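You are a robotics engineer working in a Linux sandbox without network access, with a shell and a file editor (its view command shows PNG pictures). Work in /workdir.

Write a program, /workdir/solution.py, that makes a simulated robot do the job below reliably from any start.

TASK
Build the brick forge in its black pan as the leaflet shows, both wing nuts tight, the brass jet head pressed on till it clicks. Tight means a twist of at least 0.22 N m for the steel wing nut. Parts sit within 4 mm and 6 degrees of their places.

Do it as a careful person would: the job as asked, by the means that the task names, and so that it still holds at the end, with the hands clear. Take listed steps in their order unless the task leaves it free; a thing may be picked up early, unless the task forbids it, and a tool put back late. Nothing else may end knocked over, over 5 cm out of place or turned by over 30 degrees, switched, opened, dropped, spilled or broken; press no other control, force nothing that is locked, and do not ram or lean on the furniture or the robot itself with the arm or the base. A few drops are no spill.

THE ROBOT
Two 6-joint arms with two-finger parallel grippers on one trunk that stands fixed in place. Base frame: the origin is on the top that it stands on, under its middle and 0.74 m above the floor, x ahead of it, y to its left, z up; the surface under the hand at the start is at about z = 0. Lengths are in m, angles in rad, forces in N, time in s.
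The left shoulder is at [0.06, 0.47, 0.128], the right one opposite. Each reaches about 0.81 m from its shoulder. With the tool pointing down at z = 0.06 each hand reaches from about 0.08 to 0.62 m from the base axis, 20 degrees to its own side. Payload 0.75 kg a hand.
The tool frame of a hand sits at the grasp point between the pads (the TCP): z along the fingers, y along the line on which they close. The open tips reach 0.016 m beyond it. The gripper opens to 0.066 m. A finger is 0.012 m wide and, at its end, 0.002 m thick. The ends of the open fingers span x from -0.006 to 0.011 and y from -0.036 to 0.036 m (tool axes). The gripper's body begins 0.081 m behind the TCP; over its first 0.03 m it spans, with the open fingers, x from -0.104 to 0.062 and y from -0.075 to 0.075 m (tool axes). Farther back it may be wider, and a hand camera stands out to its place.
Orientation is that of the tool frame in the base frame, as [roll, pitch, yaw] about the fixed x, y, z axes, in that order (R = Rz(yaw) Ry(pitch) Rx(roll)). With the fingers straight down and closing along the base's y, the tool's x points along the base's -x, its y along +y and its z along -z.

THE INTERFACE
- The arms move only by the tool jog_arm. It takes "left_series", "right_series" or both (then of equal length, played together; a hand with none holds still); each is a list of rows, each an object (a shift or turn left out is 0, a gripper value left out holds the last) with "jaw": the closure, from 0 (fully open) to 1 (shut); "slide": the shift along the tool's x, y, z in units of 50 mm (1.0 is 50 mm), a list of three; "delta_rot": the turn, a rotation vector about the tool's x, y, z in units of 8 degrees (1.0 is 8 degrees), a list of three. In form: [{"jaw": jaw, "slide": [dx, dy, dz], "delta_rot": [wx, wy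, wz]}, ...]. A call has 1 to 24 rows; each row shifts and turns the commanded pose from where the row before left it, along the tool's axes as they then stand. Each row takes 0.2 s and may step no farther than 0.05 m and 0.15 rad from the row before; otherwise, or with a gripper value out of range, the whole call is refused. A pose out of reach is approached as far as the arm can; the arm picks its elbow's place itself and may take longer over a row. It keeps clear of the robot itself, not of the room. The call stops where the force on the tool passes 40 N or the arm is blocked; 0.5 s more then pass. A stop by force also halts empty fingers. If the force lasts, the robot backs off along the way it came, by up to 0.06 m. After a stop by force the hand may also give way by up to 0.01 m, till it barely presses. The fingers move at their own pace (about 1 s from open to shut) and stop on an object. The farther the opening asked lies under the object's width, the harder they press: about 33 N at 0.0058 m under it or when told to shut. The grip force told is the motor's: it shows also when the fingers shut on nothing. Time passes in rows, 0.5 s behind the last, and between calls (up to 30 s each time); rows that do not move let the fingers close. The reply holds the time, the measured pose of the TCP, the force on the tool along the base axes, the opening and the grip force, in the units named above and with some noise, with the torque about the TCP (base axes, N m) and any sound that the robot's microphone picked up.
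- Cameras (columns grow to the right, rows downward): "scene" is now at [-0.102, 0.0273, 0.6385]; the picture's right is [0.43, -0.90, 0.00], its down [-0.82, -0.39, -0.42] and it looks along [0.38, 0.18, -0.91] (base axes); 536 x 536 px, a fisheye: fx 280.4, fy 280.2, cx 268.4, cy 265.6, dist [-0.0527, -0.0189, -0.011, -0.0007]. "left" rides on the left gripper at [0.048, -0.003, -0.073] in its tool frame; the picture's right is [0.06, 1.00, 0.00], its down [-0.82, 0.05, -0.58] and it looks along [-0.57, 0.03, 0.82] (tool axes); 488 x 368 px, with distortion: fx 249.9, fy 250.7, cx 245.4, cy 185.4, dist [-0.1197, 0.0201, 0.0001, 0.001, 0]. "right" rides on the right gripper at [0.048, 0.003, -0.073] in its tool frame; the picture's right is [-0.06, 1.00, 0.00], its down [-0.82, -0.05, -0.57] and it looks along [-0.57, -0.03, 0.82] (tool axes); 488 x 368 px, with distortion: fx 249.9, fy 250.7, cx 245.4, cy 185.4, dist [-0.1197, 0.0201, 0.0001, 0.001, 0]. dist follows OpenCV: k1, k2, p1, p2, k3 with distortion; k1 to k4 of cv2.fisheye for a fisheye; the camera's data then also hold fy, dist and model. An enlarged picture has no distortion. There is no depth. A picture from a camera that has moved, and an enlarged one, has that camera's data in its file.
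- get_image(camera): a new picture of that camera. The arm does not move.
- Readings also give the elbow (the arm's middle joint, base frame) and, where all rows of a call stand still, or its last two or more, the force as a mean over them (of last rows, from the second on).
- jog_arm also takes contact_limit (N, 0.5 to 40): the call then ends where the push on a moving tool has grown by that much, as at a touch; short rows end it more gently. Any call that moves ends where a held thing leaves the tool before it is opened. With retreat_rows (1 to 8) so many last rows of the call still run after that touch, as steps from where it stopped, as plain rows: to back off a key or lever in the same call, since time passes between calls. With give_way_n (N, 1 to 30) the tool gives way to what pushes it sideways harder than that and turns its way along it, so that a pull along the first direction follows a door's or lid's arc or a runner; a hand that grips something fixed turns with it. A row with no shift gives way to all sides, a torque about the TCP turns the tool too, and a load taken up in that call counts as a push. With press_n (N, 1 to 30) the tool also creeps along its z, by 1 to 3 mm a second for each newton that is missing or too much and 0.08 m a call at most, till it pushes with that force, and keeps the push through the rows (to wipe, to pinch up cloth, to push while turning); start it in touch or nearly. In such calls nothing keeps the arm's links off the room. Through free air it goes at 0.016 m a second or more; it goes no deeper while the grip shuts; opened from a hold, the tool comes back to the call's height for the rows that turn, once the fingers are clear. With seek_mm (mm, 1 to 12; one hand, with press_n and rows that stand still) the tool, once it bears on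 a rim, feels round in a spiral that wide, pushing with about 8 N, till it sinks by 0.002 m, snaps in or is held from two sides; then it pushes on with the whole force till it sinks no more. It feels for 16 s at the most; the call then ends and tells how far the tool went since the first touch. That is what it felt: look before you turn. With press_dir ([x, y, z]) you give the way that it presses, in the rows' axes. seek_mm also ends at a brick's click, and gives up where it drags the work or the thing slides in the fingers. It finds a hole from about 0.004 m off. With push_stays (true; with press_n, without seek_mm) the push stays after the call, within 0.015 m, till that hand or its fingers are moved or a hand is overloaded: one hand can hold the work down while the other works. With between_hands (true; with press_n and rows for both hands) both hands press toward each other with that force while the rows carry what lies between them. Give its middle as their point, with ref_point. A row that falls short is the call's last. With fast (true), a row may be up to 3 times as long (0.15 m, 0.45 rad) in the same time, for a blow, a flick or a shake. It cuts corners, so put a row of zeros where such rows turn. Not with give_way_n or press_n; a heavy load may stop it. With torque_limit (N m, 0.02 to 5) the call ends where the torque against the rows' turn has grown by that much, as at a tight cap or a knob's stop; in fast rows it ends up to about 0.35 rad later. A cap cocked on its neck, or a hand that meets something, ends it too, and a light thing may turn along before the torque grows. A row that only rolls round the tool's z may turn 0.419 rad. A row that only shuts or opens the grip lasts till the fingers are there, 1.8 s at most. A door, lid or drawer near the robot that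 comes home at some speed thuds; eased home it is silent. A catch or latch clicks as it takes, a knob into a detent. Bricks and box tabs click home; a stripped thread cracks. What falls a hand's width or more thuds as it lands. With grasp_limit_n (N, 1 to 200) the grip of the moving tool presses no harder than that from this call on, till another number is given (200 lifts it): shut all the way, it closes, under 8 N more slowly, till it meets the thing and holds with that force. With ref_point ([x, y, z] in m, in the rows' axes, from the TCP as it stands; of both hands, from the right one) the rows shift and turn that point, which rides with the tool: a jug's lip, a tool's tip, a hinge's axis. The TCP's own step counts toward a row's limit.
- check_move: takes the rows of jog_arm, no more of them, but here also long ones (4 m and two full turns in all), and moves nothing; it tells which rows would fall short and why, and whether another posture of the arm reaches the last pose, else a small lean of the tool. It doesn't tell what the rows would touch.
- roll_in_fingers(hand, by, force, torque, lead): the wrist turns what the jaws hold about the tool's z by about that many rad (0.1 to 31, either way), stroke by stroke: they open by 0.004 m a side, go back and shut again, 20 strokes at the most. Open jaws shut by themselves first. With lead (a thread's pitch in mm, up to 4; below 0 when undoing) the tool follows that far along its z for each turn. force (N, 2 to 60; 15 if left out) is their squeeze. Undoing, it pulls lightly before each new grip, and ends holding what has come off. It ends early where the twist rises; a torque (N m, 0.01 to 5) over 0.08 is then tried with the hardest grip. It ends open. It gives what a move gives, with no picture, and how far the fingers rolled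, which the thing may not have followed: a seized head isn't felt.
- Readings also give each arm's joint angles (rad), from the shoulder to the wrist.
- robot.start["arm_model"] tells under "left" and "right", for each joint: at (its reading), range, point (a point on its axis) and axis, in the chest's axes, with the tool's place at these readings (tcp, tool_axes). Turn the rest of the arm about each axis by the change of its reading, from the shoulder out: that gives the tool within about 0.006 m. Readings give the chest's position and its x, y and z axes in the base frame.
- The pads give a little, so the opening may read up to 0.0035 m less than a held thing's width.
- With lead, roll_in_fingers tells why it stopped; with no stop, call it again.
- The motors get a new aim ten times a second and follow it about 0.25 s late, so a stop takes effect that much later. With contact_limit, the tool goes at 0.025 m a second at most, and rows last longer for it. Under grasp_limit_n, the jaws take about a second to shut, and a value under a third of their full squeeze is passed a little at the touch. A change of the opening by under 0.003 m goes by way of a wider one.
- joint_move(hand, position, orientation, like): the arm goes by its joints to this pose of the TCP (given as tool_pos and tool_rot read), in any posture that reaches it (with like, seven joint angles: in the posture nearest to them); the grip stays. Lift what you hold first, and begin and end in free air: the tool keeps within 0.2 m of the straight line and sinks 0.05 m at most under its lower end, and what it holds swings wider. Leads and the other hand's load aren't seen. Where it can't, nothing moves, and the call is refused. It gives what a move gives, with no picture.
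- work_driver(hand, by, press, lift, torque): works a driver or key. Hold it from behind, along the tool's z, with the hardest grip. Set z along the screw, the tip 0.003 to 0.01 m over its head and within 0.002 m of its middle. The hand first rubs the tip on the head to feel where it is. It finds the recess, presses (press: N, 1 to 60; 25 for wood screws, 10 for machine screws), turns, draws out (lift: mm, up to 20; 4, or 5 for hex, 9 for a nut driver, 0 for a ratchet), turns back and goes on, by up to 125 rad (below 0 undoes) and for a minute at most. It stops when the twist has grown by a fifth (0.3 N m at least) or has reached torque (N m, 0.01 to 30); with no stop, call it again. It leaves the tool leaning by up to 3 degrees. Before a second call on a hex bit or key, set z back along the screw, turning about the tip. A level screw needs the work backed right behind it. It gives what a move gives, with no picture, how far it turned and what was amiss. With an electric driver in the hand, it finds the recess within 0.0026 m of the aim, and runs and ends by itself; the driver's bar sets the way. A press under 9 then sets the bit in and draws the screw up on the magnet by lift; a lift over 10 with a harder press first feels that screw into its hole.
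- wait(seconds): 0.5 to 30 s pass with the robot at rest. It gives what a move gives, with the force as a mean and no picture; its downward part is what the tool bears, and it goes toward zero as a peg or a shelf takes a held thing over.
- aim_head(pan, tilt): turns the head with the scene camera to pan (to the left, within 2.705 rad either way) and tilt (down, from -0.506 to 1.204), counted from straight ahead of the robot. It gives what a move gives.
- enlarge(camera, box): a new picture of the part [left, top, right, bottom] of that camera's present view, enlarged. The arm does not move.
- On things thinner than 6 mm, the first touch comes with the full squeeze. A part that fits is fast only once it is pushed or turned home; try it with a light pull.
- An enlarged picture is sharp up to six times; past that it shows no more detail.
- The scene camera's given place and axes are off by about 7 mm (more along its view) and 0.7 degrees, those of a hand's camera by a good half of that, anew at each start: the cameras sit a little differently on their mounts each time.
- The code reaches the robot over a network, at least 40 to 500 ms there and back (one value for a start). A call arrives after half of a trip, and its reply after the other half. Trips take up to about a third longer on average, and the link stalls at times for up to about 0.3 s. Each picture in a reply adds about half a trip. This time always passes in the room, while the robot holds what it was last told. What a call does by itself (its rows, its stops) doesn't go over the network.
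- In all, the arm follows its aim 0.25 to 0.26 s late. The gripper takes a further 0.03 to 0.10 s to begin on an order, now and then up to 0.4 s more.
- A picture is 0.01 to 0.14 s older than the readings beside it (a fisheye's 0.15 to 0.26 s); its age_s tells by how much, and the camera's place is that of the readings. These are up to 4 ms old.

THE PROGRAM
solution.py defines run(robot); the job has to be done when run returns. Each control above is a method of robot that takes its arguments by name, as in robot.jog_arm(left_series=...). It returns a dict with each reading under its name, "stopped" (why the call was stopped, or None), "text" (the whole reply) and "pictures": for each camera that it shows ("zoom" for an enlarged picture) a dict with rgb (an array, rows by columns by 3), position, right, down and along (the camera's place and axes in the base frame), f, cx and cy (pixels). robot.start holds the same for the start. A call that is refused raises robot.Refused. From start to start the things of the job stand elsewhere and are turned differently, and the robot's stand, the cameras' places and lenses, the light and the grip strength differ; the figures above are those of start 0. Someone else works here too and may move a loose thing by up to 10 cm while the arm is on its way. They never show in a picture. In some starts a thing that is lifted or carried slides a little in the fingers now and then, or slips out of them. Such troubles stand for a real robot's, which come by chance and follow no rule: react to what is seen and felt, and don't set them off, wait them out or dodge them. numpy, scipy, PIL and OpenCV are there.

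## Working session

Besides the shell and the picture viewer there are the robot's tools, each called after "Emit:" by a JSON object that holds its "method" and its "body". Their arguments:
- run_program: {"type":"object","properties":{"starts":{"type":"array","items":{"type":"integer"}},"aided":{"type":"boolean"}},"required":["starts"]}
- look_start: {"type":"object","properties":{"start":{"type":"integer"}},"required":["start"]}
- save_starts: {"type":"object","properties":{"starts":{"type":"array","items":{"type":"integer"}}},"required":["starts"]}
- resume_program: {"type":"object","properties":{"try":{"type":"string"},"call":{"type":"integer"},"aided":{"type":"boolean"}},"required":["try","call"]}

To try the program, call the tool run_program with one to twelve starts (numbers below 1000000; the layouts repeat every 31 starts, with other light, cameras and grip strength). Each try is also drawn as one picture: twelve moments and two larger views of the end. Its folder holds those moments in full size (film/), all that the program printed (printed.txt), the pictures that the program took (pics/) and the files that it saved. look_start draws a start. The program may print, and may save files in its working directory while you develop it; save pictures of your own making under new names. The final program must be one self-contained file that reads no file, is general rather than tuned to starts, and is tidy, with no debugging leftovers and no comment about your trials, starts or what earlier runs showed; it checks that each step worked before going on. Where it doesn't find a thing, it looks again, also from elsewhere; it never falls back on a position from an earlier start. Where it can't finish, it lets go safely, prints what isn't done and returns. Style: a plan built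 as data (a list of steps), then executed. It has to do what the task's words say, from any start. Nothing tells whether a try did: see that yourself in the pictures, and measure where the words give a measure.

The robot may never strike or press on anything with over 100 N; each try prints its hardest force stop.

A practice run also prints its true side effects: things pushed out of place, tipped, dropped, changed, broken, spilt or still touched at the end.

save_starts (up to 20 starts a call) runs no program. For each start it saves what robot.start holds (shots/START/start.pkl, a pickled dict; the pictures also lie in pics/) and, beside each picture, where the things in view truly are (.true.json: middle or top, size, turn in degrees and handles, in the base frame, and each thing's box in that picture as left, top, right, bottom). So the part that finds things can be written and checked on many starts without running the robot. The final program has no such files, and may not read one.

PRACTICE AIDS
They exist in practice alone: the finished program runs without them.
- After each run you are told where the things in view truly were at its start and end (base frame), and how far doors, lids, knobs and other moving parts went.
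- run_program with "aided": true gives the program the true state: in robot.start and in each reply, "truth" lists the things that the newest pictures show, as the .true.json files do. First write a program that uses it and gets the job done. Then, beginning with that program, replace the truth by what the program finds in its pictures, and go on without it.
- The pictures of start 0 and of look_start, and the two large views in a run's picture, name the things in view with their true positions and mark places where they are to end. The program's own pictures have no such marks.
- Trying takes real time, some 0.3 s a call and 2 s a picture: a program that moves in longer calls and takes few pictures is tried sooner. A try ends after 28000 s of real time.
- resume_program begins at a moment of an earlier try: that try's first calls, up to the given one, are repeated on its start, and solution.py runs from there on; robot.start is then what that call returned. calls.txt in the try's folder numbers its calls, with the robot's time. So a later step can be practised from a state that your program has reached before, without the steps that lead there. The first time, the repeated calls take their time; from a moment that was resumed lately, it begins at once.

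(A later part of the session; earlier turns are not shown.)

View /tmp/a.png

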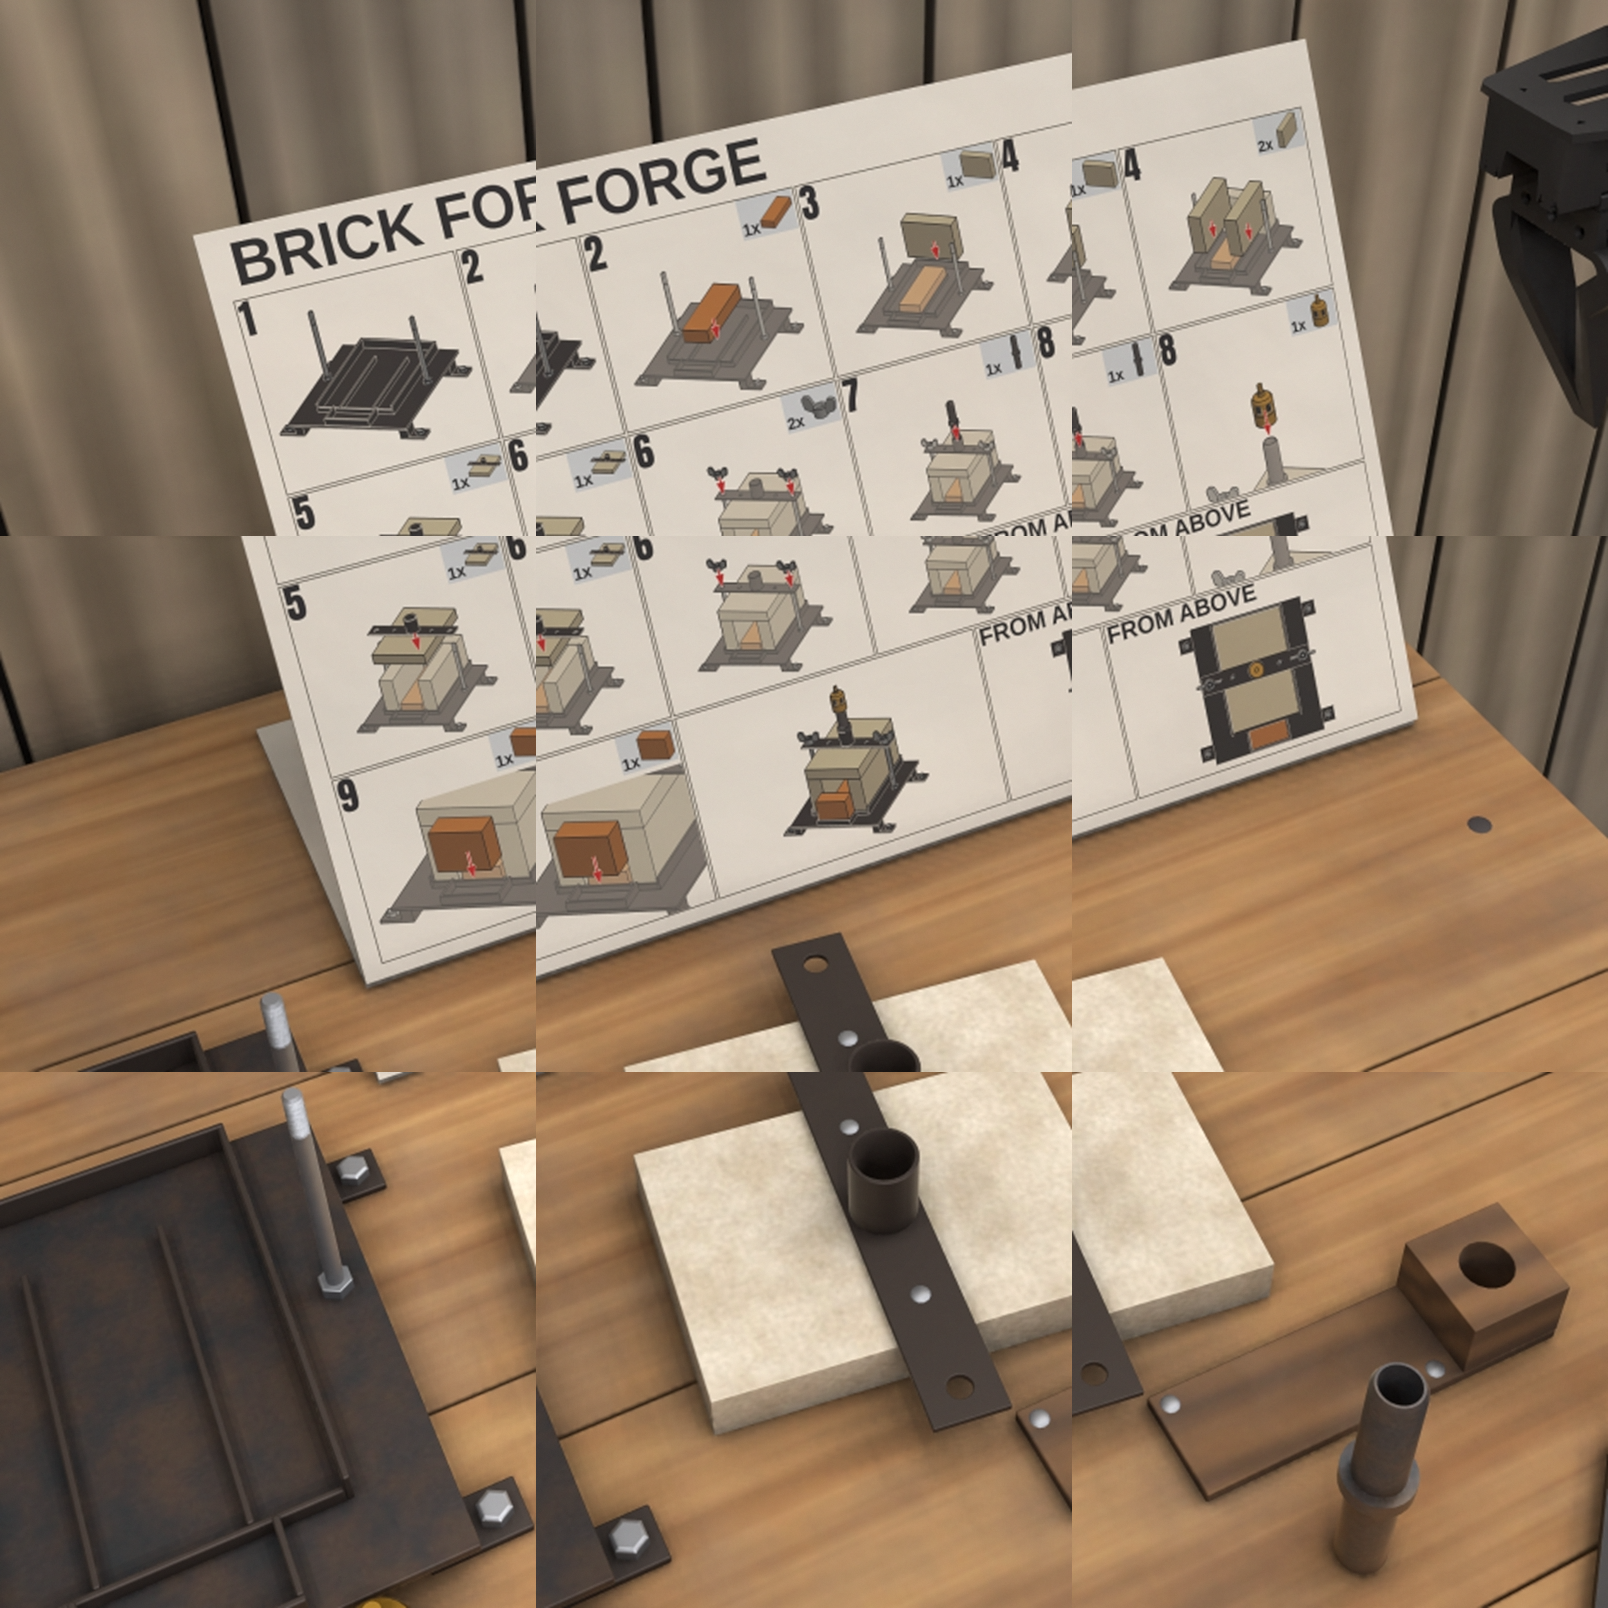

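View /tmp/b.png

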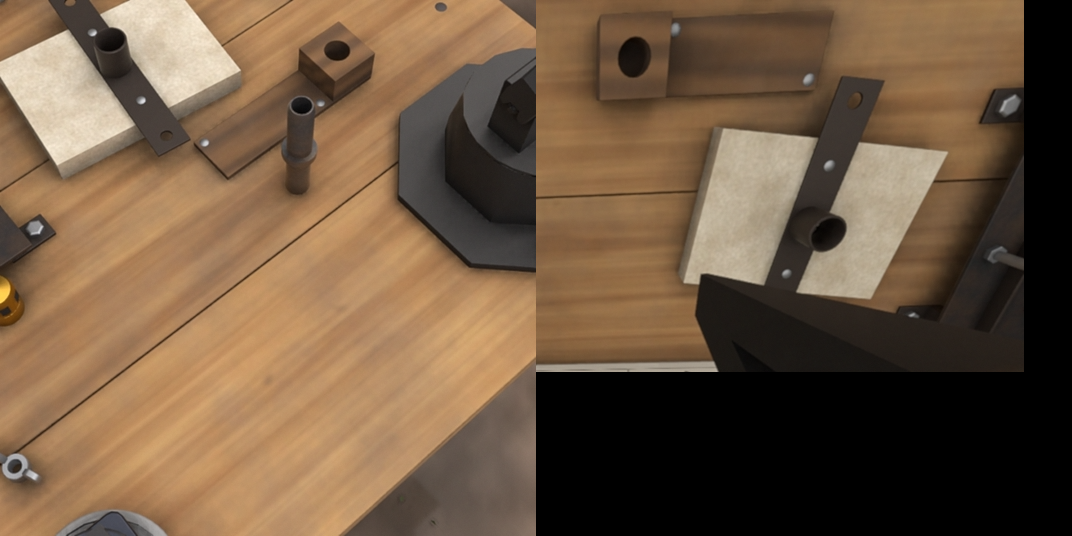

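```bash
cd /workdir; cat > solution.py <<'EOF'
import numpy as np, pickle, time, os
def run(robot):
    t0=time.time()
    def show(tag,r):
        print(tag, 't',r['time_s'], 'real %.1f'%(time.time()-t0), r['left_tool_pos'], r['left_tool_rot'], r['left_contact_force'], r['left_torque'], r['left_joint angles'], r['left_opening'], r['stopped'], list(r['pictures'].keys()))
    def jog(tag, rows, **k):
        r=robot.jog_arm(left_series=rows, **k); show(tag,r); return r
    print(os.getcwd(), os.cpu_count())
    r=jog('zero',[{'slide':[0,0,0]}]); print(r['text']); print(r.keys())
    r=jog('zero',[{'slide':[0,0,0]}])
    r=jog('z50',[{'slide':[0,0,1.0]}])
    r=jog('zero',[{'slide':[0,0,0]}])
    r=robot.wait(seconds=2); show('wait',r)
    r=jog('z50',[{'slide':[0,0,.2]}]*5)
    for i in range(8): r=jog('x+1',[{'slide':[0.02,0,0]}])
    for i in range(8): r=jog('x-1',[{'slide':[-0.02,0,0]}])
    for i in range(8): r=jog('y+1',[{'slide':[0,0.02,0]}])
    for i in range(8): r=jog('y-1',[{'slide':[0,-0.02,0]}])
    r=robot.check_move(left_series=[{'slide':[-8,-8,0]}]); print(r['text']); print(r.keys())
    r=robot.joint_move(hand='left',position=[0.35,0.1,0.22],orientation=[3.14,0,3.14]); show('jm',r); print(r['text'])
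    r=jog('zero',[{'slide':[0,0,0]}])
    r=jog('jaw',[{'jaw':0.5}])
    r=jog('jaw',[{'jaw':1.0}])
    r=robot.get_image(camera='left'); print(r['text'], r.keys())
EOF
```

```text
(no output)
```

Emit:
{"method": "run_program", "body": {"starts": [0]}}

```text
start 0: the program ran to its end; ended at 38 s after 44 calls; force stops 0; side effects: none; picture: runs/004_start0/film.png
truly, at the start (base frame, m): orange hearth tile middle [0.443, 0.178, 0.013], turned 71.0 degrees; back wall brick middle [0.579, 0.315, 0.043], turned -83.0 degrees; long wall brick middle [0.308, 0.299, 0.043], turned -101.0 degrees; long wall brick middle [0.291, 0.393, 0.043], turned -93.0 degrees; orange door brick middle [0.165, 0.109, 0.028], turned 103.0 degrees; forge roof middle [0.355, -0.26, 0.031], turned 173.0 degrees; burner tube middle [0.168, -0.312, 0.058], turned -127.0 degrees; steel wing nut middle [0.117, 0.005, 0.013], turned 21.0 degrees; steel wing nut middle [0.027, 0.262, 0.013], turned -72.0 degrees; brass jet head middle [0.233, -0.058, 0.027], turned -38.0 degrees; leaflet middle [0.601, -0.355, 0.133], turned -91.0 degrees
truly, at the end (base frame, m): orange hearth tile middle [0.443, 0.178, 0.013], turned 71.0 degrees; back wall brick middle [0.579, 0.315, 0.043], turned -83.0 degrees; long wall brick middle [0.308, 0.299, 0.043], turned -101.0 degrees; long wall brick middle [0.291, 0.393, 0.043], turned -93.0 degrees; orange door brick middle [0.165, 0.109, 0.028], turned 103.0 degrees; forge roof middle [0.355, -0.26, 0.031], turned 173.0 degrees; burner tube middle [0.168, -0.312, 0.058], turned -127.0 degrees; steel wing nut middle [0.117, 0.005, 0.013], turned 21.0 degrees; steel wing nut middle [0.027, 0.262, 0.013], turned -72.0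 degrees; brass jet head middle [0.233, -0.058, 0.027], turned -38.0 degrees; leaflet middle [0.601, -0.355, 0.133], turned -91.0 degrees
8] [3.131, -0.009, 3.14] [0.2, 0.0, -0.5] [0.07, 0.01, 0.0] [0.845, -0.147, 0.0, 1.735, 0.0, 1.567, 0.841] 0.0663 None []
y-1 t 30.8 real 25.9 [0.2675, 0.2364, 0.2288] [3.131, -0.009, 3.14] [-0.9, 1.3, -0.3] [0.05, 0.03, -0.03] [0.845, -0.147, 0.0, 1.735, 0.0, 1.567, 0.843] 0.0663 None []
y-1 t 31.6 real 26.4 [0.2672, 0.236, 0.2289] [3.131, -0.009, 3.14] [-1.2, 1.9, -0.9] [0.04, -0.01, -0.01] [0.846, -0.147, 0.0, 1.735, 0.0, 1.567, 0.843] 0.0663 None []
y-1 t 32.4 real 27.0 [0.267, 0.236, 0.2289] [3.133, -0.009, 3.14] [-1.0, 2.2, -1.1] [0.01, -0.03, 0.01] [0.846, -0.147, 0.0, 1.733, 0.0, 1.567, 0.843] 0.0663 None []
y-1 t 33.2 real 27.5 [0.2673, 0.2356, 0.2286] [3.131, -0.009, 3.14] [-1.8, 3.2, -2.4] [0.0, -0.02, 0.0] [0.846, -0.145, 0.0, 1.733, 0.0, 1.567, 0.845] 0.0663 None []
left hand would fall short: row 1 (row 1: the arm is stretched; short by 0.36 m and 0.0 rad; no clear posture reaches the last pose from here)
dict_keys(['stopped', 'text', 'left hand would fall short', 'pictures'])
jm t 34.9 real 28.8 [0.3497, 0.102, 0.2129] [3.126, -0.012, 3.141] [-3.3, 6.2, -2.7] [-0.09, -0.12, 0.02] [0.904, 0.408, 0.0, 1.052, 0.002, 1.702, 0.902] 0.0663 None []
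time_s: 34.9
left_tool_pos: [0.3497, 0.102, 0.2129]
left_tool_rot: [3.126, -0.012, 3.141]
left_contact_force: [-3.3, 6.2, -2.7]
left_torque: [-0.09, -0.12, 0.02]
left_opening: 0.0663
left_gripper_force: 0.2
left_joint angles: [0.904, 0.408, 0.0, 1.052, 0.002, 1.702, 0.902]
left_elbow: [0.1671, 0.3307, 0.3808]
right_tool_pos: [0.3012, -0.4702, 0.3252]
right_tool_rot: [-3.136, -0.01, 3.142]
right_contact_force: [0.2, -0.4, -0.3]
right_torque: [0.0, -0.01, 0.02]
right_opening: 0.0657
right_gripper_force: 0.1
right_joint angles: [0.003, -0.332, 0.0, 1.585, -0.005, 1.901, 0.002]
right_elbow: [0.0165, -0.4673, 0.4316]
chest position: [-0.0001, 0.0002, 0.1281]
chest axes: [[1.0, 0.0, 0.0], [0.0, 1.0, 0.0], [0.0, 0.0, 1.0]]
head pan, tilt: [0.44, 1.136]
zero t 35.7 real 30.0 [0.3499, 0.1018, 0.2131] [3.128, -0.012, 3.141] [-4.2, 5.9, -4.0] [-0.09, -0.13, 0.0] [0.904, 0.41, 0.0, 1.049, 0.002, 1.702, 0.902] 0.0663 None []
jaw t 36.9 real 30.7 [0.3492, 0.1015, 0.2135] [3.126, -0.01, 3.141] [-3.6, 4.7, -2.2] [-0.07, -0.02, 0.0] [0.906, 0.41, 0.0, 1.049, -0.002, 1.702, 0.904] 0.0331 None []
jaw t 38.1 real 31.4 [0.3494, 0.1009, 0.2134] [3.128, -0.012, 3.141] [-4.9, 6.0, -2.5] [-0.12, -0.07, -0.03] [0.906, 0.412, 0.0, 1.047, 0.002, 1.702, 0.904] 0.0002 None []
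taken dict_keys(['stopped', 'text', 'taken', 'pictures'])
```

```bash
cd /workdir; d=$(ls -d runs/* | tail -1); cat $d/printed.txt | grep -v '^right_'; ls $d/pics | head
```

```text
/workdir/runs/004_start0 2
zero t 0.8 real 0.7 [0.2682, 0.2314, 0.3296] [3.131, -0.005, 3.14] [0.9, -0.5, 0.6] [0.03, 0.13, 0.0] [0.855, -0.08, 0.0, 1.321, -0.002, 1.913, 0.852] 0.0663 None []
time_s: 0.8
left_tool_pos: [0.2682, 0.2314, 0.3296]
left_tool_rot: [3.131, -0.005, 3.14]
left_contact_force: [0.9, -0.5, 0.6]
left_mean force: [1.02, -1.16, 0.93]
left_torque: [0.03, 0.13, 0.0]
left_opening: 0.0663
left_gripper_force: 0.0
left_joint angles: [0.855, -0.08, 0.0, 1.321, -0.002, 1.913, 0.852]
left_elbow: [0.084, 0.4448, 0.435]
left joints allow a turn about the tool's z of: [3.84, -2.094]
chest position: [-0.0001, 0.0002, 0.1281]
chest axes: [[1.0, 0.0, 0.0], [0.0, 1.0, 0.0], [0.0, 0.0, 1.0]]
head pan, tilt: [0.44, 1.136]
dict_keys(['stopped', 'text', 'time_s', 'left_tool_pos', 'left_tool_rot', 'left_contact_force', 'left_mean force', 'left_torque', 'left_opening', 'left_gripper_force', 'left_joint angles', 'left_elbow', 'right_tool_pos', 'right_tool_rot', 'right_contact_force', 'right_mean force', 'right_torque', 'right_opening', 'right_gripper_force', 'right_joint angles', 'right_elbow', "left joints allow a turn about the tool's z of", 'chest position', 'chest axes', 'head pan, tilt', 'pictures'])
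zero t 1.7 real 1.3 [0.2682, 0.2314, 0.3296] [3.131, -0.005, 3.14] [0.5, -0.8, 1.5] [0.0, 0.08, -0.01] [0.855, -0.08, 0.0, 1.321, -0.002, 1.913, 0.852] 0.0663 None []
z50 t 2.5 real 1.8 [0.2683, 0.2296, 0.2781] [3.126, -0.009, 3.14] [2.8, -3.5, 2.2] [0.07, 0.06, -0.02] [0.859, -0.113, 0.0, 1.532, -0.002, 1.74, 0.855] 0.0663 None []
zero t 3.3 real 2.6 [0.2679, 0.2293, 0.2771] [3.126, -0.009, 3.14] [2.9, -3.5, 3.1] [0.12, 0.14, -0.03] [0.859, -0.115, 0.0, 1.539, -0.002, 1.737, 0.855] 0.0663 None []
wait t 5.9 real 4.4 [0.2677, 0.2295, 0.277] [3.126, -0.009, 3.14] [2.8, -2.7, 1.9] [0.1, 0.11, -0.05] [0.86, -0.115, 0.0, 1.539, -0.003, 1.735, 0.855] 0.0663 None []
z50 t 7.5 real 6.3 [0.2667, 0.2304, 0.2284] [3.126, -0.009, 3.138] [3.1, -4.0, 1.4] [0.1, 0.1, 0.0] [0.86, -0.131, 0.0, 1.719, -0.003, 1.571, 0.857] 0.0663 None []
x+1 t 8.3 real 6.8 [0.2666, 0.2306, 0.2274] [3.126, -0.009, 3.138] [3.3, -3.7, 2.2] [0.08, 0.13, 0.0] [0.86, -0.131, 0.0, 1.723, -0.003, 1.569, 0.857] 0.0663 None []
x+1 t 9.1 real 7.4 [0.266, 0.2316, 0.2275] [3.126, -0.009, 3.138] [2.4, -3.2, 1.8] [0.08, 0.08, 0.03] [0.86, -0.134, 0.0, 1.726, -0.003, 1.569, 0.857] 0.0663 None []
x+1 t 9.9 real 8.1 [0.2657, 0.2317, 0.2277] [3.128, -0.009, 3.14] [3.9, -3.9, 0.8] [0.07, 0.06, -0.01] [0.86, -0.136, 0.0, 1.726, -0.003, 1.569, 0.859] 0.0663 None []
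x+1 t 10.7 real 8.7 [0.2656, 0.2317, 0.2278] [3.128, -0.007, 3.14] [3.9, -3.7, 1.8] [0.0, 0.08, -0.03] [0.86, -0.136, 0.0, 1.726, -0.003, 1.567, 0.859] 0.0663 None []
x+1 t 11.5 real 9.3 [0.2644, 0.2313, 0.2282] [3.128, -0.007, 3.14] [3.6, -2.8, 1.6] [-0.02, 0.06, -0.02] [0.864, -0.14, 0.0, 1.728, -0.003, 1.567, 0.862] 0.0663 None []
x+1 t 12.3 real 10.5 [0.264, 0.2316, 0.2285] [3.129, -0.007, 3.14] [2.2, -3.3, 1.5] [-0.04, 0.0, -0.01] [0.866, -0.141, 0.0, 1.73, -0.003, 1.567, 0.862] 0.0663 None []
x+1 t 13.2 real 11.1 [0.2626, 0.232, 0.2281] [3.128, -0.007, 3.14] [3.3, -2.3, 1.1] [0.07, 0.06, -0.01] [0.867, -0.145, 0.0, 1.735, -0.003, 1.567, 0.866] 0.0663 None []
x+1 t 14.0 real 11.7 [0.2615, 0.2315, 0.2282] [3.128, -0.007, 3.142] [3.5, -4.0, 1.2] [0.01, 0.08, -0.01] [0.871, -0.145, 0.0, 1.735, -0.003, 1.567, 0.871] 0.0663 None []
x-1 t 14.8 real 12.3 [0.2614, 0.2316, 0.2282] [3.128, -0.007, 3.142] [1.2, -1.0, 0.0] [0.01, 0.0, -0.02] [0.871, -0.147, 0.0, 1.735, -0.003, 1.567, 0.871] 0.0663 None []
x-1 t 15.6 real 12.9 [0.2614, 0.2316, 0.2283] [3.128, -0.007, 3.142] [2.2, -2.0, 0.9] [0.07, 0.05, 0.02] [0.871, -0.147, 0.0, 1.735, -0.003, 1.567, 0.871] 0.0663 None []
x-1 t 16.4 real 13.4 [0.2614, 0.2316, 0.2283] [3.128, -0.007, 3.142] [1.4, -1.3, 1.5] [0.07, 0.13, 0.03] [0.871, -0.147, 0.0, 1.735, -0.003, 1.567, 0.871] 0.0663 None []
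x-1 t 17.2 real 13.9 [0.262, 0.232, 0.2283] [3.128, -0.007, 3.14] [-0.1, 0.0, -0.7] [0.06, 0.07, 0.01] [0.869, -0.147, 0.0, 1.735, -0.003, 1.567, 0.867] 0.0663 None []
x-1 t 18.0 real 15.1 [0.263, 0.2326, 0.2282] [3.128, -0.007, 3.14] [-0.6, 0.8, -0.7] [0.05, 0.05, 0.03] [0.864, -0.147, 0.0, 1.735, -0.003, 1.567, 0.862] 0.0663 None []
x-1 t 18.8 real 15.7 [0.2641, 0.2335, 0.2284] [3.129, -0.007, 3.138] [-0.8, 0.6, -0.7] [0.06, 0.03, 0.01] [0.86, -0.147, 0.0, 1.735, -0.003, 1.567, 0.857] 0.0663 None []
x-1 t 19.6 real 16.2 [0.2642, 0.2334, 0.2285] [3.13, -0.005, 3.138] [-1.0, 1.4, -0.8] [0.05, 0.08, 0.01] [0.86, -0.147, 0.0, 1.735, -0.003, 1.567, 0.857] 0.0663 None []
x-1 t 20.4 real 16.8 [0.2651, 0.2338, 0.2289] [3.13, -0.005, 3.138] [-2.6, 2.1, -1.7] [0.01, 0.03, 0.01] [0.857, -0.147, 0.0, 1.733, -0.003, 1.567, 0.853] 0.0663 None []
y+1 t 21.2 real 17.3 [0.2661, 0.2341, 0.2296] [3.133, -0.007, 3.138] [-2.7, 2.1, -1.6] [-0.09, -0.13, -0.01] [0.852, -0.145, 0.0, 1.731, 0.0, 1.567, 0.848] 0.0663 None []
y+1 t 22.0 real 17.9 [0.2671, 0.235, 0.2295] [3.133, -0.007, 3.138] [-1.3, 1.1, -0.5] [-0.03, -0.09, 0.03] [0.848, -0.145, 0.0, 1.73, 0.0, 1.567, 0.845] 0.0663 None []
y+1 t 22.8 real 18.5 [0.2674, 0.2353, 0.2296] [3.133, -0.007, 3.138] [0.7, -0.3, 0.4] [-0.04, -0.04, 0.01] [0.848, -0.145, 0.0, 1.73, 0.0, 1.567, 0.843] 0.0663 None []
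y+1 t 23.6 real 19.9 [0.268, 0.2358, 0.2296] [3.133, -0.007, 3.138] [1.7, -2.9, 1.1] [-0.03, -0.11, 0.01] [0.845, -0.145, 0.0, 1.73, 0.0, 1.567, 0.841] 0.0663 None []
y+1 t 24.4 real 20.5 [0.2685, 0.2363, 0.2296] [3.133, -0.007, 3.14] [1.4, -1.7, 0.7] [-0.03, -0.06, -0.02] [0.843, -0.145, 0.0, 1.731, 0.0, 1.567, 0.84] 0.0663 None []
y+1 t 25.2 real 21.0 [0.269, 0.2367, 0.2295] [3.133, -0.007, 3.138] [0.9, -1.6, 0.2] [0.0, -0.05, 0.01] [0.841, -0.145, 0.0, 1.731, 0.0, 1.567, 0.838] 0.0663 None []
y+1 t 26.0 real 21.6 [0.2688, 0.2369, 0.2291] [3.133, -0.009, 3.138] [2.9, -2.7, 2.4] [0.01, -0.06, -0.02] [0.84, -0.147, 0.0, 1.733, 0.0, 1.567, 0.836] 0.0663 None []
y+1 t 26.8 real 22.2 [0.2687, 0.2371, 0.2291] [3.131, -0.009, 3.138] [2.2, -2.9, 1.2] [0.0, -0.04, 0.01] [0.84, -0.147, 0.0, 1.733, 0.0, 1.567, 0.836] 0.0663 None []
y-1 t 27.6 real 22.8 [0.2687, 0.2371, 0.229] [3.131, -0.009, 3.138] [2.2, -3.4, 1.3] [-0.03, -0.03, 0.03] [0.84, -0.147, 0.0, 1.733, 0.0, 1.567, 0.836] 0.0663 None []
y-1 t 28.4 real 23.6 [0.2683, 0.2373, 0.2287] [3.131, -0.009, 3.14] [2.1, -2.8, 1.1] [-0.01, -0.04, 0.0] [0.84, -0.147, 0.0, 1.733, 0.0, 1.567, 0.836] 0.0663 None []
y-1 t 29.2 real 24.8 [0.2682, 0.2374, 0.2287] [3.131, -0.009, 3.14] [2.2, -1.7, 1.4] [0.06, -0.01, 0.01] [0.84, -0.147, 0.0, 1.735, 0.0, 1.567, 0.836] 0.0663 None []
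y-1 t 30.0 real 25.4 [0.2677, 0.2365, 0.2288] [3.131, -0.009, 3.14] [0.2, 0.0, -0.5] [0.07, 0.01, 0.0] [0.845, -0.147, 0.0, 1.735, 0.0, 1.567, 0.841] 0.0663 None []
y-1 t 30.8 real 25.9 [0.2675, 0.2364, 0.2288] [3.131, -0.009, 3.14] [-0.9, 1.3, -0.3] [0.05, 0.03, -0.03] [0.845, -0.147, 0.0, 1.735, 0.0, 1.567, 0.843] 0.0663 None []
y-1 t 31.6 real 26.4 [0.2672, 0.236, 0.2289] [3.131, -0.009, 3.14] [-1.2, 1.9, -0.9] [0.04, -0.01, -0.01] [0.846, -0.147, 0.0, 1.735, 0.0, 1.567, 0.843] 0.0663 None []
y-1 t 32.4 real 27.0 [0.267, 0.236, 0.2289] [3.133, -0.009, 3.14] [-1.0, 2.2, -1.1] [0.01, -0.03, 0.01] [0.846, -0.147, 0.0, 1.733, 0.0, 1.567, 0.843] 0.0663 None []
y-1 t 33.2 real 27.5 [0.2673, 0.2356, 0.2286] [3.131, -0.009, 3.14] [-1.8, 3.2, -2.4] [0.0, -0.02, 0.0] [0.846, -0.145, 0.0, 1.733, 0.0, 1.567, 0.845] 0.0663 None []
left hand would fall short: row 1 (row 1: the arm is stretched; short by 0.36 m and 0.0 rad; no clear posture reaches the last pose from here)
dict_keys(['stopped', 'text', 'left hand would fall short', 'pictures'])
jm t 34.9 real 28.8 [0.3497, 0.102, 0.2129] [3.126, -0.012, 3.141] [-3.3, 6.2, -2.7] [-0.09, -0.12, 0.02] [0.904, 0.408, 0.0, 1.052, 0.002, 1.702, 0.902] 0.0663 None []
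time_s: 34.9
left_tool_pos: [0.3497, 0.102, 0.2129]
left_tool_rot: [3.126, -0.012, 3.141]
left_contact_force: [-3.3, 6.2, -2.7]
left_torque: [-0.09, -0.12, 0.02]
left_opening: 0.0663
left_gripper_force: 0.2
left_joint angles: [0.904, 0.408, 0.0, 1.052, 0.002, 1.702, 0.902]
left_elbow: [0.1671, 0.3307, 0.3808]
chest position: [-0.0001, 0.0002, 0.1281]
chest axes: [[1.0, 0.0, 0.0], [0.0, 1.0, 0.0], [0.0, 0.0, 1.0]]
head pan, tilt: [0.44, 1.136]
zero t 35.7 real 30.0 [0.3499, 0.1018, 0.2131] [3.128, -0.012, 3.141] [-4.2, 5.9, -4.0] [-0.09, -0.13, 0.0] [0.904, 0.41, 0.0, 1.049, 0.002, 1.702, 0.902] 0.0663 None []
jaw t 36.9 real 30.7 [0.3492, 0.1015, 0.2135] [3.126, -0.01, 3.141] [-3.6, 4.7, -2.2] [-0.07, -0.02, 0.0] [0.906, 0.41, 0.0, 1.049, -0.002, 1.702, 0.904] 0.0331 None []
jaw t 38.1 real 31.4 [0.3494, 0.1009, 0.2134] [3.128, -0.012, 3.141] [-4.9, 6.0, -2.5] [-0.12, -0.07, -0.03] [0.906, 0.412, 0.0, 1.047, 0.002, 1.702, 0.904] 0.0002 None []
taken dict_keys(['stopped', 'text', 'taken', 'pictures'])
000_left.json
000_left.png
000_right.json
000_right.png
000_scene.json
000_scene.png
050_left.json
050_left.png
```

```bash
mkdir -p /workdir/dev; cd /workdir; python3 -c "
import scipy, cv2, numpy, PIL; print(scipy.__version__, cv2.__version__, numpy.__version__, PIL.__version__)
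for m in ['matplotlib','numba','torch','sklearn','mujoco']:
    try: __import__(m); print(m,'yes')
    except Exception as e: print(m,'no')
"
cat > dev/kin0.py <<'EOF'
import numpy as np, pickle
from scipy.spatial.transform import Rotation as Rot
def rv(v): return Rot.from_rotvec(np.asarray(v,float)).as_matrix()
def pose(R=np.eye(3),p=(0,0,0)):
    T=np.eye(4); T[:3,:3]=R; T[:3,3]=p; return T
J=[0,1,3,4,5,6]
class Kin:
    def __init__(s,start,side):
        m=start['arm_model'][side]; c=np.array([0,0,0.128])
        s.at=np.array(m['at'])[J]; s.pt=np.array(m['point'])[J]+c
        s.ax=np.array(m['axis'])[J]; s.ax/=np.linalg.norm(s.ax,axis=1)[:,None]
        s.rng=np.array(m['range'])[J]
        s.T0=pose(Rot.from_matrix(np.array(m['tool_axes']).T).as_matrix(),np.array(m['tcp'])+c)
    def fk(s,q,full=False):
        T=np.eye(4); P=[];A=[]
        for i in range(6):
            P.append(T[:3,:3]@s.pt[i]+T[:3,3]); A.append(T[:3,:3]@s.ax[i])
            R=rv(s.ax[i]*(q[i]-s.at[i])); T=T@pose(R,s.pt[i]-R@s.pt[i])
        T=T@s.T0
        if not full: return T
        P=np.array(P);A=np.array(A)
        return T,np.vstack([np.cross(A,T[:3,3]-P).T,A.T]),P,A
    def ik(s,T,q):
        q=np.array(q,float)
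        for _ in range(60):
            F,Jm,_,_=s.fk(q,True)
            e=np.r_[T[:3,3]-F[:3,3],Rot.from_matrix(T[:3,:3]@F[:3,:3].T).as_rotvec()]
            if np.abs(e).max()<1e-6: return q
            d=Jm.T@np.linalg.solve(Jm@Jm.T+1e-6*np.eye(6),e); d*=min(1,0.3/np.abs(d).max())
            q=np.clip(q+d,s.rng[:,0],s.rng[:,1])
        return None
def read(r,side):
    return pose(Rot.from_euler('xyz',r[side+'_tool_rot']).as_matrix(),r[side+'_tool_pos']), np.array(r[side+'_joint angles'])[J]
def tool(p,yaw=0,lean=0,roll=0):
    # yaw: heading of -x_tool ; lean>0: fingers point along the heading
    return pose(rv([0,0,np.radians(yaw)])@rv([0,np.pi-np.radians(lean),0])@rv([np.radians(roll),0,0]),p)
def jm(robot,side,T,**k):
    return robot.joint_move(hand=side,position=[float(x) for x in T[:3,3]],orientation=[float(x) for x in Rot.from_matrix(T[:3,:3]).as_euler('xyz')],**k)
EOF
cat > solution.py <<'EOF'
import sys; sys.path.insert(0,'/workdir/dev')
from kin0 import *
def run(robot):
    log=[]
    def rec(tag,r,**k):
        log.append(dict(tag=tag,r=r,**k)); return r
    K={s:Kin(robot.start,s) for s in ('left','right')}
    rec('start',robot.start)
    jm(robot,'left',tool([0.25,0.62,0.3],0)); jm(robot,'right',tool([0.25,-0.62,0.3],0))
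    rec('head',robot.aim_head(pan=0,tilt=1.1))
    rec('pic',robot.get_image(camera='scene'))
    for b in ([208,175,328,295],[215,180,285,250],[255,180,325,250],[215,225,285,295],[255,225,325,295],[100,150,260,310],[290,170,450,330],[180,240,340,400]):
        rec('pic',robot.enlarge(camera='scene',box=b))
    poses={'left':[([0.33,0.03,0.2],0,10,0),([0.33,0.03,0.17],-50,10,0),([0.36,0.06,0.2],-90,0,0),([0.38,0.1,0.17],-120,0,0),([0.30,0.0,0.17],0,25,0),([0.36,0.02,0.2],-50,25,0),
       ([0.27,0.05,0.2],20,0,0),([0.27,0.05,0.25],20,-15,0),([0.27,0.1,0.2],-30,0,15),([0.27,0.1,0.2],-30,0,-15),([0.40,0.2,0.2],-90,0,0),([0.40,0.2,0.2],90,0,0),([0.40,0.3,0.22],180,0,0),([0.25,0.33,0.22],0,0,0),([0.25,0.33,0.22],-60,0,0),([0.5,0.3,0.22],0,0,0),([0.5,0.3,0.22],170,0,0),([0.15,0.2,0.2],0,0,0),([0.12,0.1,0.2],0,0,0),([0.12,0.1,0.2],40,10,0),([0.33,0.03,0.2],0,10,0)],
       'right':[([0.33,-0.03,0.2],0,10,0),([0.33,-0.03,0.17],50,10,0),([0.36,-0.06,0.2],90,0,0),([0.30,0.0,0.17],0,25,0),([0.33,-0.25,0.15],0,0,0),([0.35,-0.28,0.15],90,0,0),([0.35,-0.24,0.15],-90,0,0),([0.2,-0.08,0.13],30,0,0),([0.15,-0.3,0.2],0,0,0),([0.25,-0.15,0.2],30,20,0)]}
    for side in poses:
        for p,y,l,ro in poses[side]:
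            T=tool(p,y,l,ro)
            try: r=jm(robot,side,T)
            except robot.Refused as e: print('refused',p,y,l,e); continue
            r=robot.wait(seconds=0.5)
            Tm,q=read(r,side); F=K[side].fk(q)
            print(side,p,y,l,'err mm',np.round((Tm[:3,3]-T[:3,3])*1e3,1),'fk',np.round((F[:3,3]-Tm[:3,3])*1e3,1),'dq',np.round(np.degrees(K[side].ik(Tm,q)-K[side].ik(T,q)),2) if K[side].ik(T,q) is not None else None, r[side+'_mean force'], r['time_s'])
            rec('move',r,T=T,side=side)
            rec('pic',robot.get_image(camera=side),side=side)
            rec('pic',robot.enlarge(camera=side,box=[120,0,370,190]),side=side)
        jm(robot,side,tool([0.25,0.62 if side=='left' else -0.62,0.3],0))
    pickle.dump(log,open('log.pkl','wb'))
EOF
```

```text
1.16.1 4.12.0 2.3.5 12.3.0
matplotlib no
numba no
torch no
sklearn no
mujoco yes
```

Emit:
{"method": "run_program", "body": {"starts": [0], "aided": true}}

```text
start 0: the program ran to its end; ended at 120 s after 138 calls; force stops 0; side effects: none; picture: runs/005_start0/film.png
truly, at the start (base frame, m): orange hearth tile middle [0.443, 0.178, 0.013], turned 71.0 degrees; back wall brick middle [0.579, 0.315, 0.043], turned -83.0 degrees; long wall brick middle [0.308, 0.299, 0.043], turned -101.0 degrees; long wall brick middle [0.291, 0.393, 0.043], turned -93.0 degrees; orange door brick middle [0.165, 0.109, 0.028], turned 103.0 degrees; forge roof middle [0.355, -0.26, 0.031], turned 173.0 degrees; burner tube middle [0.168, -0.312, 0.058], turned -127.0 degrees; steel wing nut middle [0.117, 0.005, 0.013], turned 21.0 degrees; steel wing nut middle [0.027, 0.262, 0.013], turned -72.0 degrees; brass jet head middle [0.233, -0.058, 0.027], turned -38.0 degrees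; leaflet middle [0.601, -0.355, 0.133], turned -91.0 degrees
truly, at the end (base frame, m): orange hearth tile middle [0.443, 0.178, 0.013], turned 71.0 degrees; back wall brick middle [0.579, 0.315, 0.043], turned -83.0 degrees; long wall brick middle [0.308, 0.299, 0.043], turned -101.0 degrees; long wall brick middle [0.291, 0.393, 0.043], turned -93.0 degrees; orange door brick middle [0.165, 0.109, 0.028], turned 103.0 degrees; forge roof middle [0.355, -0.26, 0.031], turned 173.0 degrees; burner tube middle [0.168, -0.312, 0.058], turned -127.0 degrees; steel wing nut middle [0.117, 0.005, 0.013], turned 21.0 degrees; steel wing nut middle [0.027, 0.262, 0.013], turned -72.0 degrees; brass jet head middle [0.233, -0.058, 0.027], turned -38.0 degrees
25, 0.33, 0.22] 0 0 err mm [ 0.6 -0.1 -3.8] fk [-0.2 -0.4 -0.4] dq [-0.13  0.76  0.13  0.08  0.05 -0.23] [1.98, -1.15, 0.03] 56.2
left [0.25, 0.33, 0.22] -60 0 err mm [ 0.6  0.1 -3.8] fk [-0.1 -0.2 -0.1] dq [-0.13  0.7   0.18  0.02  0.01 -0.03] [1.03, -1.19, -0.37] 59.1
left [0.5, 0.3, 0.22] 0 0 err mm [-1.4  0.4 -7.5] fk [-0.1  0.1  0.4] dq [ 0.    0.25  1.05  0.03 -0.33 -0.2 ] [-6.76, 2.56, -3.12] 62.4
left [0.5, 0.3, 0.22] 170 0 err mm [-1.2  0.6 -7.6] fk [0.2 0.2 0.1] dq [-0.01  0.3   1.   -0.01 -0.3   0.19] [-2.52, 0.97, -0.59] 67.0
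left [0.15, 0.2, 0.2] 0 0 err mm [ 0.7 -0.1 -5.7] fk [-0.  -0.3  0.2] dq [-0.18  1.11  0.04  0.07  0.24 -0.28] [1.73, -4.21, 1.66] 72.3
left [0.12, 0.1, 0.2] 0 0 err mm [-0.4  2.7 -5.6] fk [ 0.   0.  -0.1] dq [ 0.01  0.17  0.86 -0.03 -0.13 -0.25] [-0.65, 4.51, -2.15] 74.9
left [0.12, 0.1, 0.2] 40 10 err mm [ 0.2  2.6 -5.9] fk [-0.2  0.  -0.2] dq [-0.21  0.12  1.    0.28 -0.37 -0.24] [0.07, 4.92, -2.2] 77.7
left [0.33, 0.03, 0.2] 0 10 err mm [-0.4  1.6 -7.9] fk [-0.3 -0.2  0.1] dq [-0.07  0.31  0.94  0.06 -0.21  0.09] [-3.83, 6.83, -2.82] 80.7
right [0.33, -0.03, 0.2] 0 10 err mm [-2.6 -1.8 -7.4] fk [ 1.  -0.4  0.1] dq [ 0.11  0.18  1.05  0.13  0.04 -0.3 ] [-2.79, -4.83, -0.84] 87.7
right [0.33, -0.03, 0.17] 50 10 err mm [ -0.6   0.5 -17.8] fk [-0.1  0.1  0.1] dq [0.09 1.95 0.02 0.   0.27 0.25] [3.05, 5.7, 0.42] 90.6
right [0.36, -0.06, 0.2] 90 0 err mm [-0.2 -0.8 -7.8] fk [ 0.  -0.1 -0. ] dq [-0.01  0.38  0.86 -0.08 -0.3   0.11] [-4.4, -6.52, -3.08] 93.4
right [0.3, 0.0, 0.17] 0 25 err mm [ -0.2  -0.2 -19. ] fk [ 0.2 -0.   0.2] dq [-0.14  1.93  0.14  0.46  0.18 -0.38] [2.59, 8.01, 1.06] 97.0
right [0.33, -0.25, 0.15] 0 0 err mm [-1.1  0.1 -8.5] fk [ 0.4 -0.2 -0.3] dq [ 0.23  1.28  0.15 -0.19  0.12  0.07] [3.88, 3.25, 0.39] 100.0
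right [0.35, -0.28, 0.15] 90 0 err mm [-0.6  0.4 -8.9] fk [-0.1  0.5  0.4] dq [ 0.09  1.37  0.12  0.04  0.03 -0.02] [2.94, 2.04, -0.8] 103.5
right [0.35, -0.24, 0.15] -90 0 err mm [-1.7 -2.1 -5.4] fk [-0.1 -0.  -0.3] dq [-0.11  0.34  0.64  0.04 -0.09 -0.42] [-2.67, -2.44, -1.42] 108.0
right [0.2, -0.08, 0.13] 30 0 err mm [-1.4 -3.3 -5.9] fk [0.4 0.1 0.2] dq [ 0.06  0.25  0.81 -0.06 -0.11  0.24] [-1.55, -4.14, -0.7] 111.4
right [0.15, -0.3, 0.2] 0 0 err mm [ 0.7  1.1 -2.3] fk [-0.2 -0.3 -0.1] dq [-0.16  0.64  0.03  0.12 -0.17 -0.37] [1.32, 2.35, 0.88] 114.5
right [0.25, -0.15, 0.2] 30 20 err mm [-1.8 -3.6 -6.6] fk [-0.   0.1  0.4] dq [-0.13  0.12  0.9   0.32  0.09 -0.06] [-1.52, -3.09, -1.07] 117.2
```

```bash
cd /workdir; head -14 runs/005_start0/printed.txt; cat > dev/sheet.py <<'EOF'
import numpy as np, cv2
def sheet(ims,cols,path,scale=1.0,labels=None):
    ims=[cv2.resize(i,None,fx=scale,fy=scale,interpolation=cv2.INTER_AREA if scale<1 else cv2.INTER_CUBIC) if scale!=1 else i.copy() for i in ims]
    h=max(i.shape[0] for i in ims); w=max(i.shape[1] for i in ims); rows=-(-len(ims)//cols)
    W=np.zeros((h*rows,w*cols,3),np.uint8)
    for k,i in enumerate(ims):
        i=np.ascontiguousarray(i)
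        cv2.putText(i,str(labels[k] if labels else k),(3,14),0,0.5,(255,255,0),1)
        W[(k//cols)*h:(k//cols)*h+i.shape[0],(k%cols)*w:(k%cols)*w+i.shape[1]]=i
    cv2.imwrite(path,W[...,::-1])
EOF
python3 - <<'EOF'
import sys; sys.path.insert(0,'dev')
from sheet import *
import pickle
log=pickle.load(open('runs/005_start0/log.pkl','rb'))
pics=[(i,k,p) for i,l in enumerate(log) if l['tag']=='pic' for k,p in l['r']['pictures'].items()]
for i,k,p in pics[:13]: print(i,k,p['rgb'].shape,{a:b for a,b in p.items() if a!='rgb'}, l if 0 else '')
print(log[2]['r'].keys())
sheet([p['rgb'] for i,k,p in pics[:9]],3,'/tmp/a.png',labels=[i for i,k,p in pics[:9]])
h=[(i,p) for i,k,p in pics if k in('left','right')]
sheet([p['rgb'] for i,p in h],6,'/tmp/b.png',0.6,labels=[i for i,p in h])
EOF
```

```text
left [0.33, 0.03, 0.2] 0 10 err mm [-2.3  1.7 -7.6] fk [-0.1  0.1 -0.4] dq [ 0.06  0.22  1.02  0.21  0.01 -0.35] [-3.08, 5.72, -1.56] 10.9
left [0.33, 0.03, 0.17] -50 10 err mm [ -0.6  -0.8 -18.2] fk [-0.  -0.2  0.7] dq [ 0.06  2.13 -0.22  0.11  0.48  0.09] [3.97, -6.65, 0.87] 13.8
left [0.36, 0.06, 0.2] -90 0 err mm [-0.9  0.8 -7.4] fk [-0.5 -0.   0.2] dq [ 0.07  0.32  0.89 -0.11 -0.22  0.35] [-5.21, 7.05, -3.28] 16.6
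left [0.38, 0.1, 0.17] -120 0 err mm [ -0.2  -0.3 -17. ] fk [-0.4 -0.1 -0.1] dq [ 0.04  1.83  0.27  0.01 -0.    0.15] [5.64, -7.1, 1.33] 19.3
left [0.3, 0.0, 0.17] 0 25 err mm [-1.   2.4 -7.9] fk [-0.3 -0.3  0.4] dq [-0.1   0.52  0.45  0.38  0.35 -0.17] [-0.7, 2.15, 0.28] 23.4
left [0.36, 0.02, 0.2] -50 25 err mm [  0.8  -1.  -19.7] fk [-0.2  0.3 -0.5] dq [ 0.04  1.9   0.29 -0.18 -0.06  0.13] [4.38, -6.92, 1.44] 26.4
left [0.27, 0.05, 0.2] 20 0 err mm [ 0.7  2.1 -7.5] fk [-0.5 -0.1 -0.2] dq [-0.19  0.38  0.85 -0.01 -0.21 -0.5 ] [-2.71, 6.16, -2.58] 29.6
left [0.27, 0.05, 0.25] 20 -15 err mm [-0.5  0.5 -7.1] fk [0.3 0.1 0.2] dq [ 0.06  0.38  0.8  -0.12 -0.08  0.14] [-4.31, 6.33, -3.69] 32.1
left [0.27, 0.1, 0.2] -30 0 err mm [ -0.4  -1.4 -12.8] fk [-0.2  0.1 -0.1] dq [ 0.18  1.65  0.09 -0.05  0.14  0.09] [3.17, -5.03, 0.54] 35.1
left [0.27, 0.1, 0.2] -30 0 err mm [-1.3  1.5 -6.4] fk [ 0.2 -0.1  0.3] dq [-0.04  0.21  0.95  0.27 -0.32 -0.27] [-2.49, 5.69, -2.44] 37.8
left [0.4, 0.2, 0.2] -90 0 err mm [  0.5  -0.8 -13.2] fk [ 0.4 -0.   0.1] dq [ 0.05  1.83 -0.13 -0.02  0.48  0.08] [5.58, -4.59, 1.65] 41.1
left [0.4, 0.2, 0.2] 90 0 err mm [  0.4  -0.6 -13.2] fk [ 0.4 -0.4  0.2] dq [ 0.06  1.55  0.28 -0.07  0.02 -0.22] [2.81, -2.28, -0.31] 45.7
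left [0.4, 0.3, 0.22] 180 0 err mm [ 1.  -0.7 -9.9] fk [-0.  -0.1 -0.4] dq [ 0.08  1.31  0.23 -0.09 -0.01  0.47] [4.56, -2.07, 1.26] 51.5
left [0.25, 0.33, 0.22] 0 0 err mm [ 0.6 -0.1 -3.8] fk [-0.2 -0.4 -0.4] dq [-0.13  0.76  0.13  0.08  0.05 -0.23] [1.98, -1.15, 0.03] 56.2
2 scene (536, 536, 3) {'position': array([-0.0932, -0.    ,  0.6408]), 'right': array([ 4.e-04, -1.e+00,  0.e+00]), 'down': array([-8.915e-01, -4.000e-04, -4.531e-01]), 'along': array([ 4.531e-01,  2.000e-04, -8.915e-01]), 'f': 280.4, 'cx': 268.4, 'cy': 265.6, 'fy': 280.2, 'dist': array([-0.0527, -0.0189, -0.011 , -0.0007]), 'model': 'fisheye', 'age_s': 0.253} 
3 zoom (536, 536, 3) {'position': array([-0.0932, -0.    ,  0.6408]), 'right': array([ 4.e-04, -1.e+00,  0.e+00]), 'down': array([-8.915e-01, -4.000e-04, -4.531e-01]), 'along': array([ 4.531e-01,  2.000e-04, -8.915e-01]), 'f': 1178.9, 'cx': 269.6, 'cy': 407.3, 'age_s': 0.235} 
4 zoom (536, 536, 3) {'position': array([-0.0932, -0.    ,  0.6408]), 'right': array([ 4.e-04, -1.e+00,  0.e+00]), 'down': array([-8.915e-01, -3.000e-04, -4.531e-01]), 'along': array([ 4.531e-01,  2.000e-04, -8.915e-01]), 'f': 1999.5, 'cx': 407.0, 'cy': 645.6, 'age_s': 0.228} 
5 zoom (536, 536, 3) {'position': array([-0.0932, -0.    ,  0.6408]), 'right': array([ 4.e-04, -1.e+00,  0.e+00]), 'down': array([-8.915e-01, -3.000e-04, -4.531e-01]), 'along': array([ 4.531e-01,  2.000e-04, -8.915e-01]), 'f': 1999.5, 'cx': 103.9, 'cy': 646.1, 'age_s': 0.244} 
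6 zoom (536, 536, 3) {'position': array([-0.0932, -0.    ,  0.6408]), 'right': array([ 4.e-04, -1.e+00,  0.e+00]), 'down': array([-8.915e-01, -3.000e-04, -4.531e-01]), 'along': array([ 4.531e-01,  2.000e-04, -8.915e-01]), 'f': 1999.5, 'cx': 402.9, 'cy': 309.6, 'age_s': 0.226} 
7 zoom (536, 536, 3) {'position': array([-0.0932, -0.    ,  0.6408]), 'right': array([ 4.e-04, -1.e+00,  0.e+00]), 'down': array([-8.915e-01, -3.000e-04, -4.531e-01]), 'along': array([ 4.531e-01,  2.000e-04, -8.915e-01]), 'f': 1999.5, 'cx': 109.6, 'cy': 309.1, 'age_s': 0.252} 
8 zoom (536, 536, 3) {'position': array([-0.0932, -0.    ,  0.6408]), 'right': array([ 4.e-04, -1.e+00,  0.e+00]), 'down': array([-8.915e-01, -3.000e-04, -4.531e-01]), 'along': array([ 4.531e-01,  2.000e-04, -8.915e-01]), 'f': 714.6, 'cx': 557.5, 'cy': 392.0, 'age_s': 0.227} 
9 zoom (536, 536, 3) {'position': array([-0.0932, -0.    ,  0.6408]), 'right': array([ 4.e-04, -1.e+00,  0.e+00]), 'down': array([-8.915e-01, -3.000e-04, -4.531e-01]), 'along': array([ 4.531e-01,  2.000e-04, -8.915e-01]), 'f': 699.2, 'cx': -54.2, 'cy': 322.8, 'age_s': 0.253} 
10 zoom (536, 536, 3) {'position': array([-0.0932, -0.    ,  0.6408]), 'right': array([ 4.e-04, -1.e+00,  0.e+00]), 'down': array([-8.915e-01, -3.000e-04, -4.531e-01]), 'along': array([ 4.531e-01,  2.000e-04, -8.915e-01]), 'f': 818.0, 'cx': 298.4, 'cy': 79.7, 'age_s': 0.256} 
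12 left (368, 488, 3) {'position': array([0.2698, 0.0285, 0.2571]), 'right': array([-0.0526,  0.9986,  0.0095]), 'down': array([0.715 , 0.031 , 0.6985]), 'along': array([ 0.6972,  0.0434, -0.7156]), 'f': 249.9, 'cx': 245.4, 'cy': 185.4, 'fy': 250.7, 'dist': array([-1.197e-01,  2.010e-02,  1.000e-04,  1.000e-03,  0.000e+00]), 'model': 'radial', 'age_s': 0.043} 
13 zoom (372, 488, 3) {'position': array([0.2698, 0.0285, 0.2571]), 'right': array([-0.0526,  0.9986,  0.0094]), 'down': array([0.715 , 0.031 , 0.6985]), 'along': array([ 0.6972,  0.0434, -0.7155]), 'f': 440.0, 'cx': 245.6, 'cy': 362.7, 'age_s': 0.035} 
15 left (368, 488, 3) {'position': array([0.2914, 0.0712, 0.2183]), 'right': array([ 0.7251,  0.6886, -0.0027]), 'down': array([ 0.5069, -0.5311,  0.6789]), 'along': array([ 0.4661, -0.4937, -0.7342]), 'f': 249.9, 'cx': 245.4, 'cy': 185.4, 'fy': 250.7, 'dist': array([-1.197e-01,  2.010e-02,  1.000e-04,  1.000e-03,  0.000e+00]), 'model': 'radial', 'age_s': 0.038} 
16 zoom (372, 488, 3) {'position': array([0.2914, 0.0712, 0.2183]), 'right': array([ 0.7251,  0.6886, -0.0027]), 'down': array([ 0.5069, -0.5311,  0.6789]), 'along': array([ 0.4661, -0.4937, -0.7342]), 'f': 440.0, 'cx': 245.6, 'cy': 362.7, 'age_s': 0.034} 
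dict_keys(['stopped', 'text', 'taken', 'truth', 'pictures'])
```

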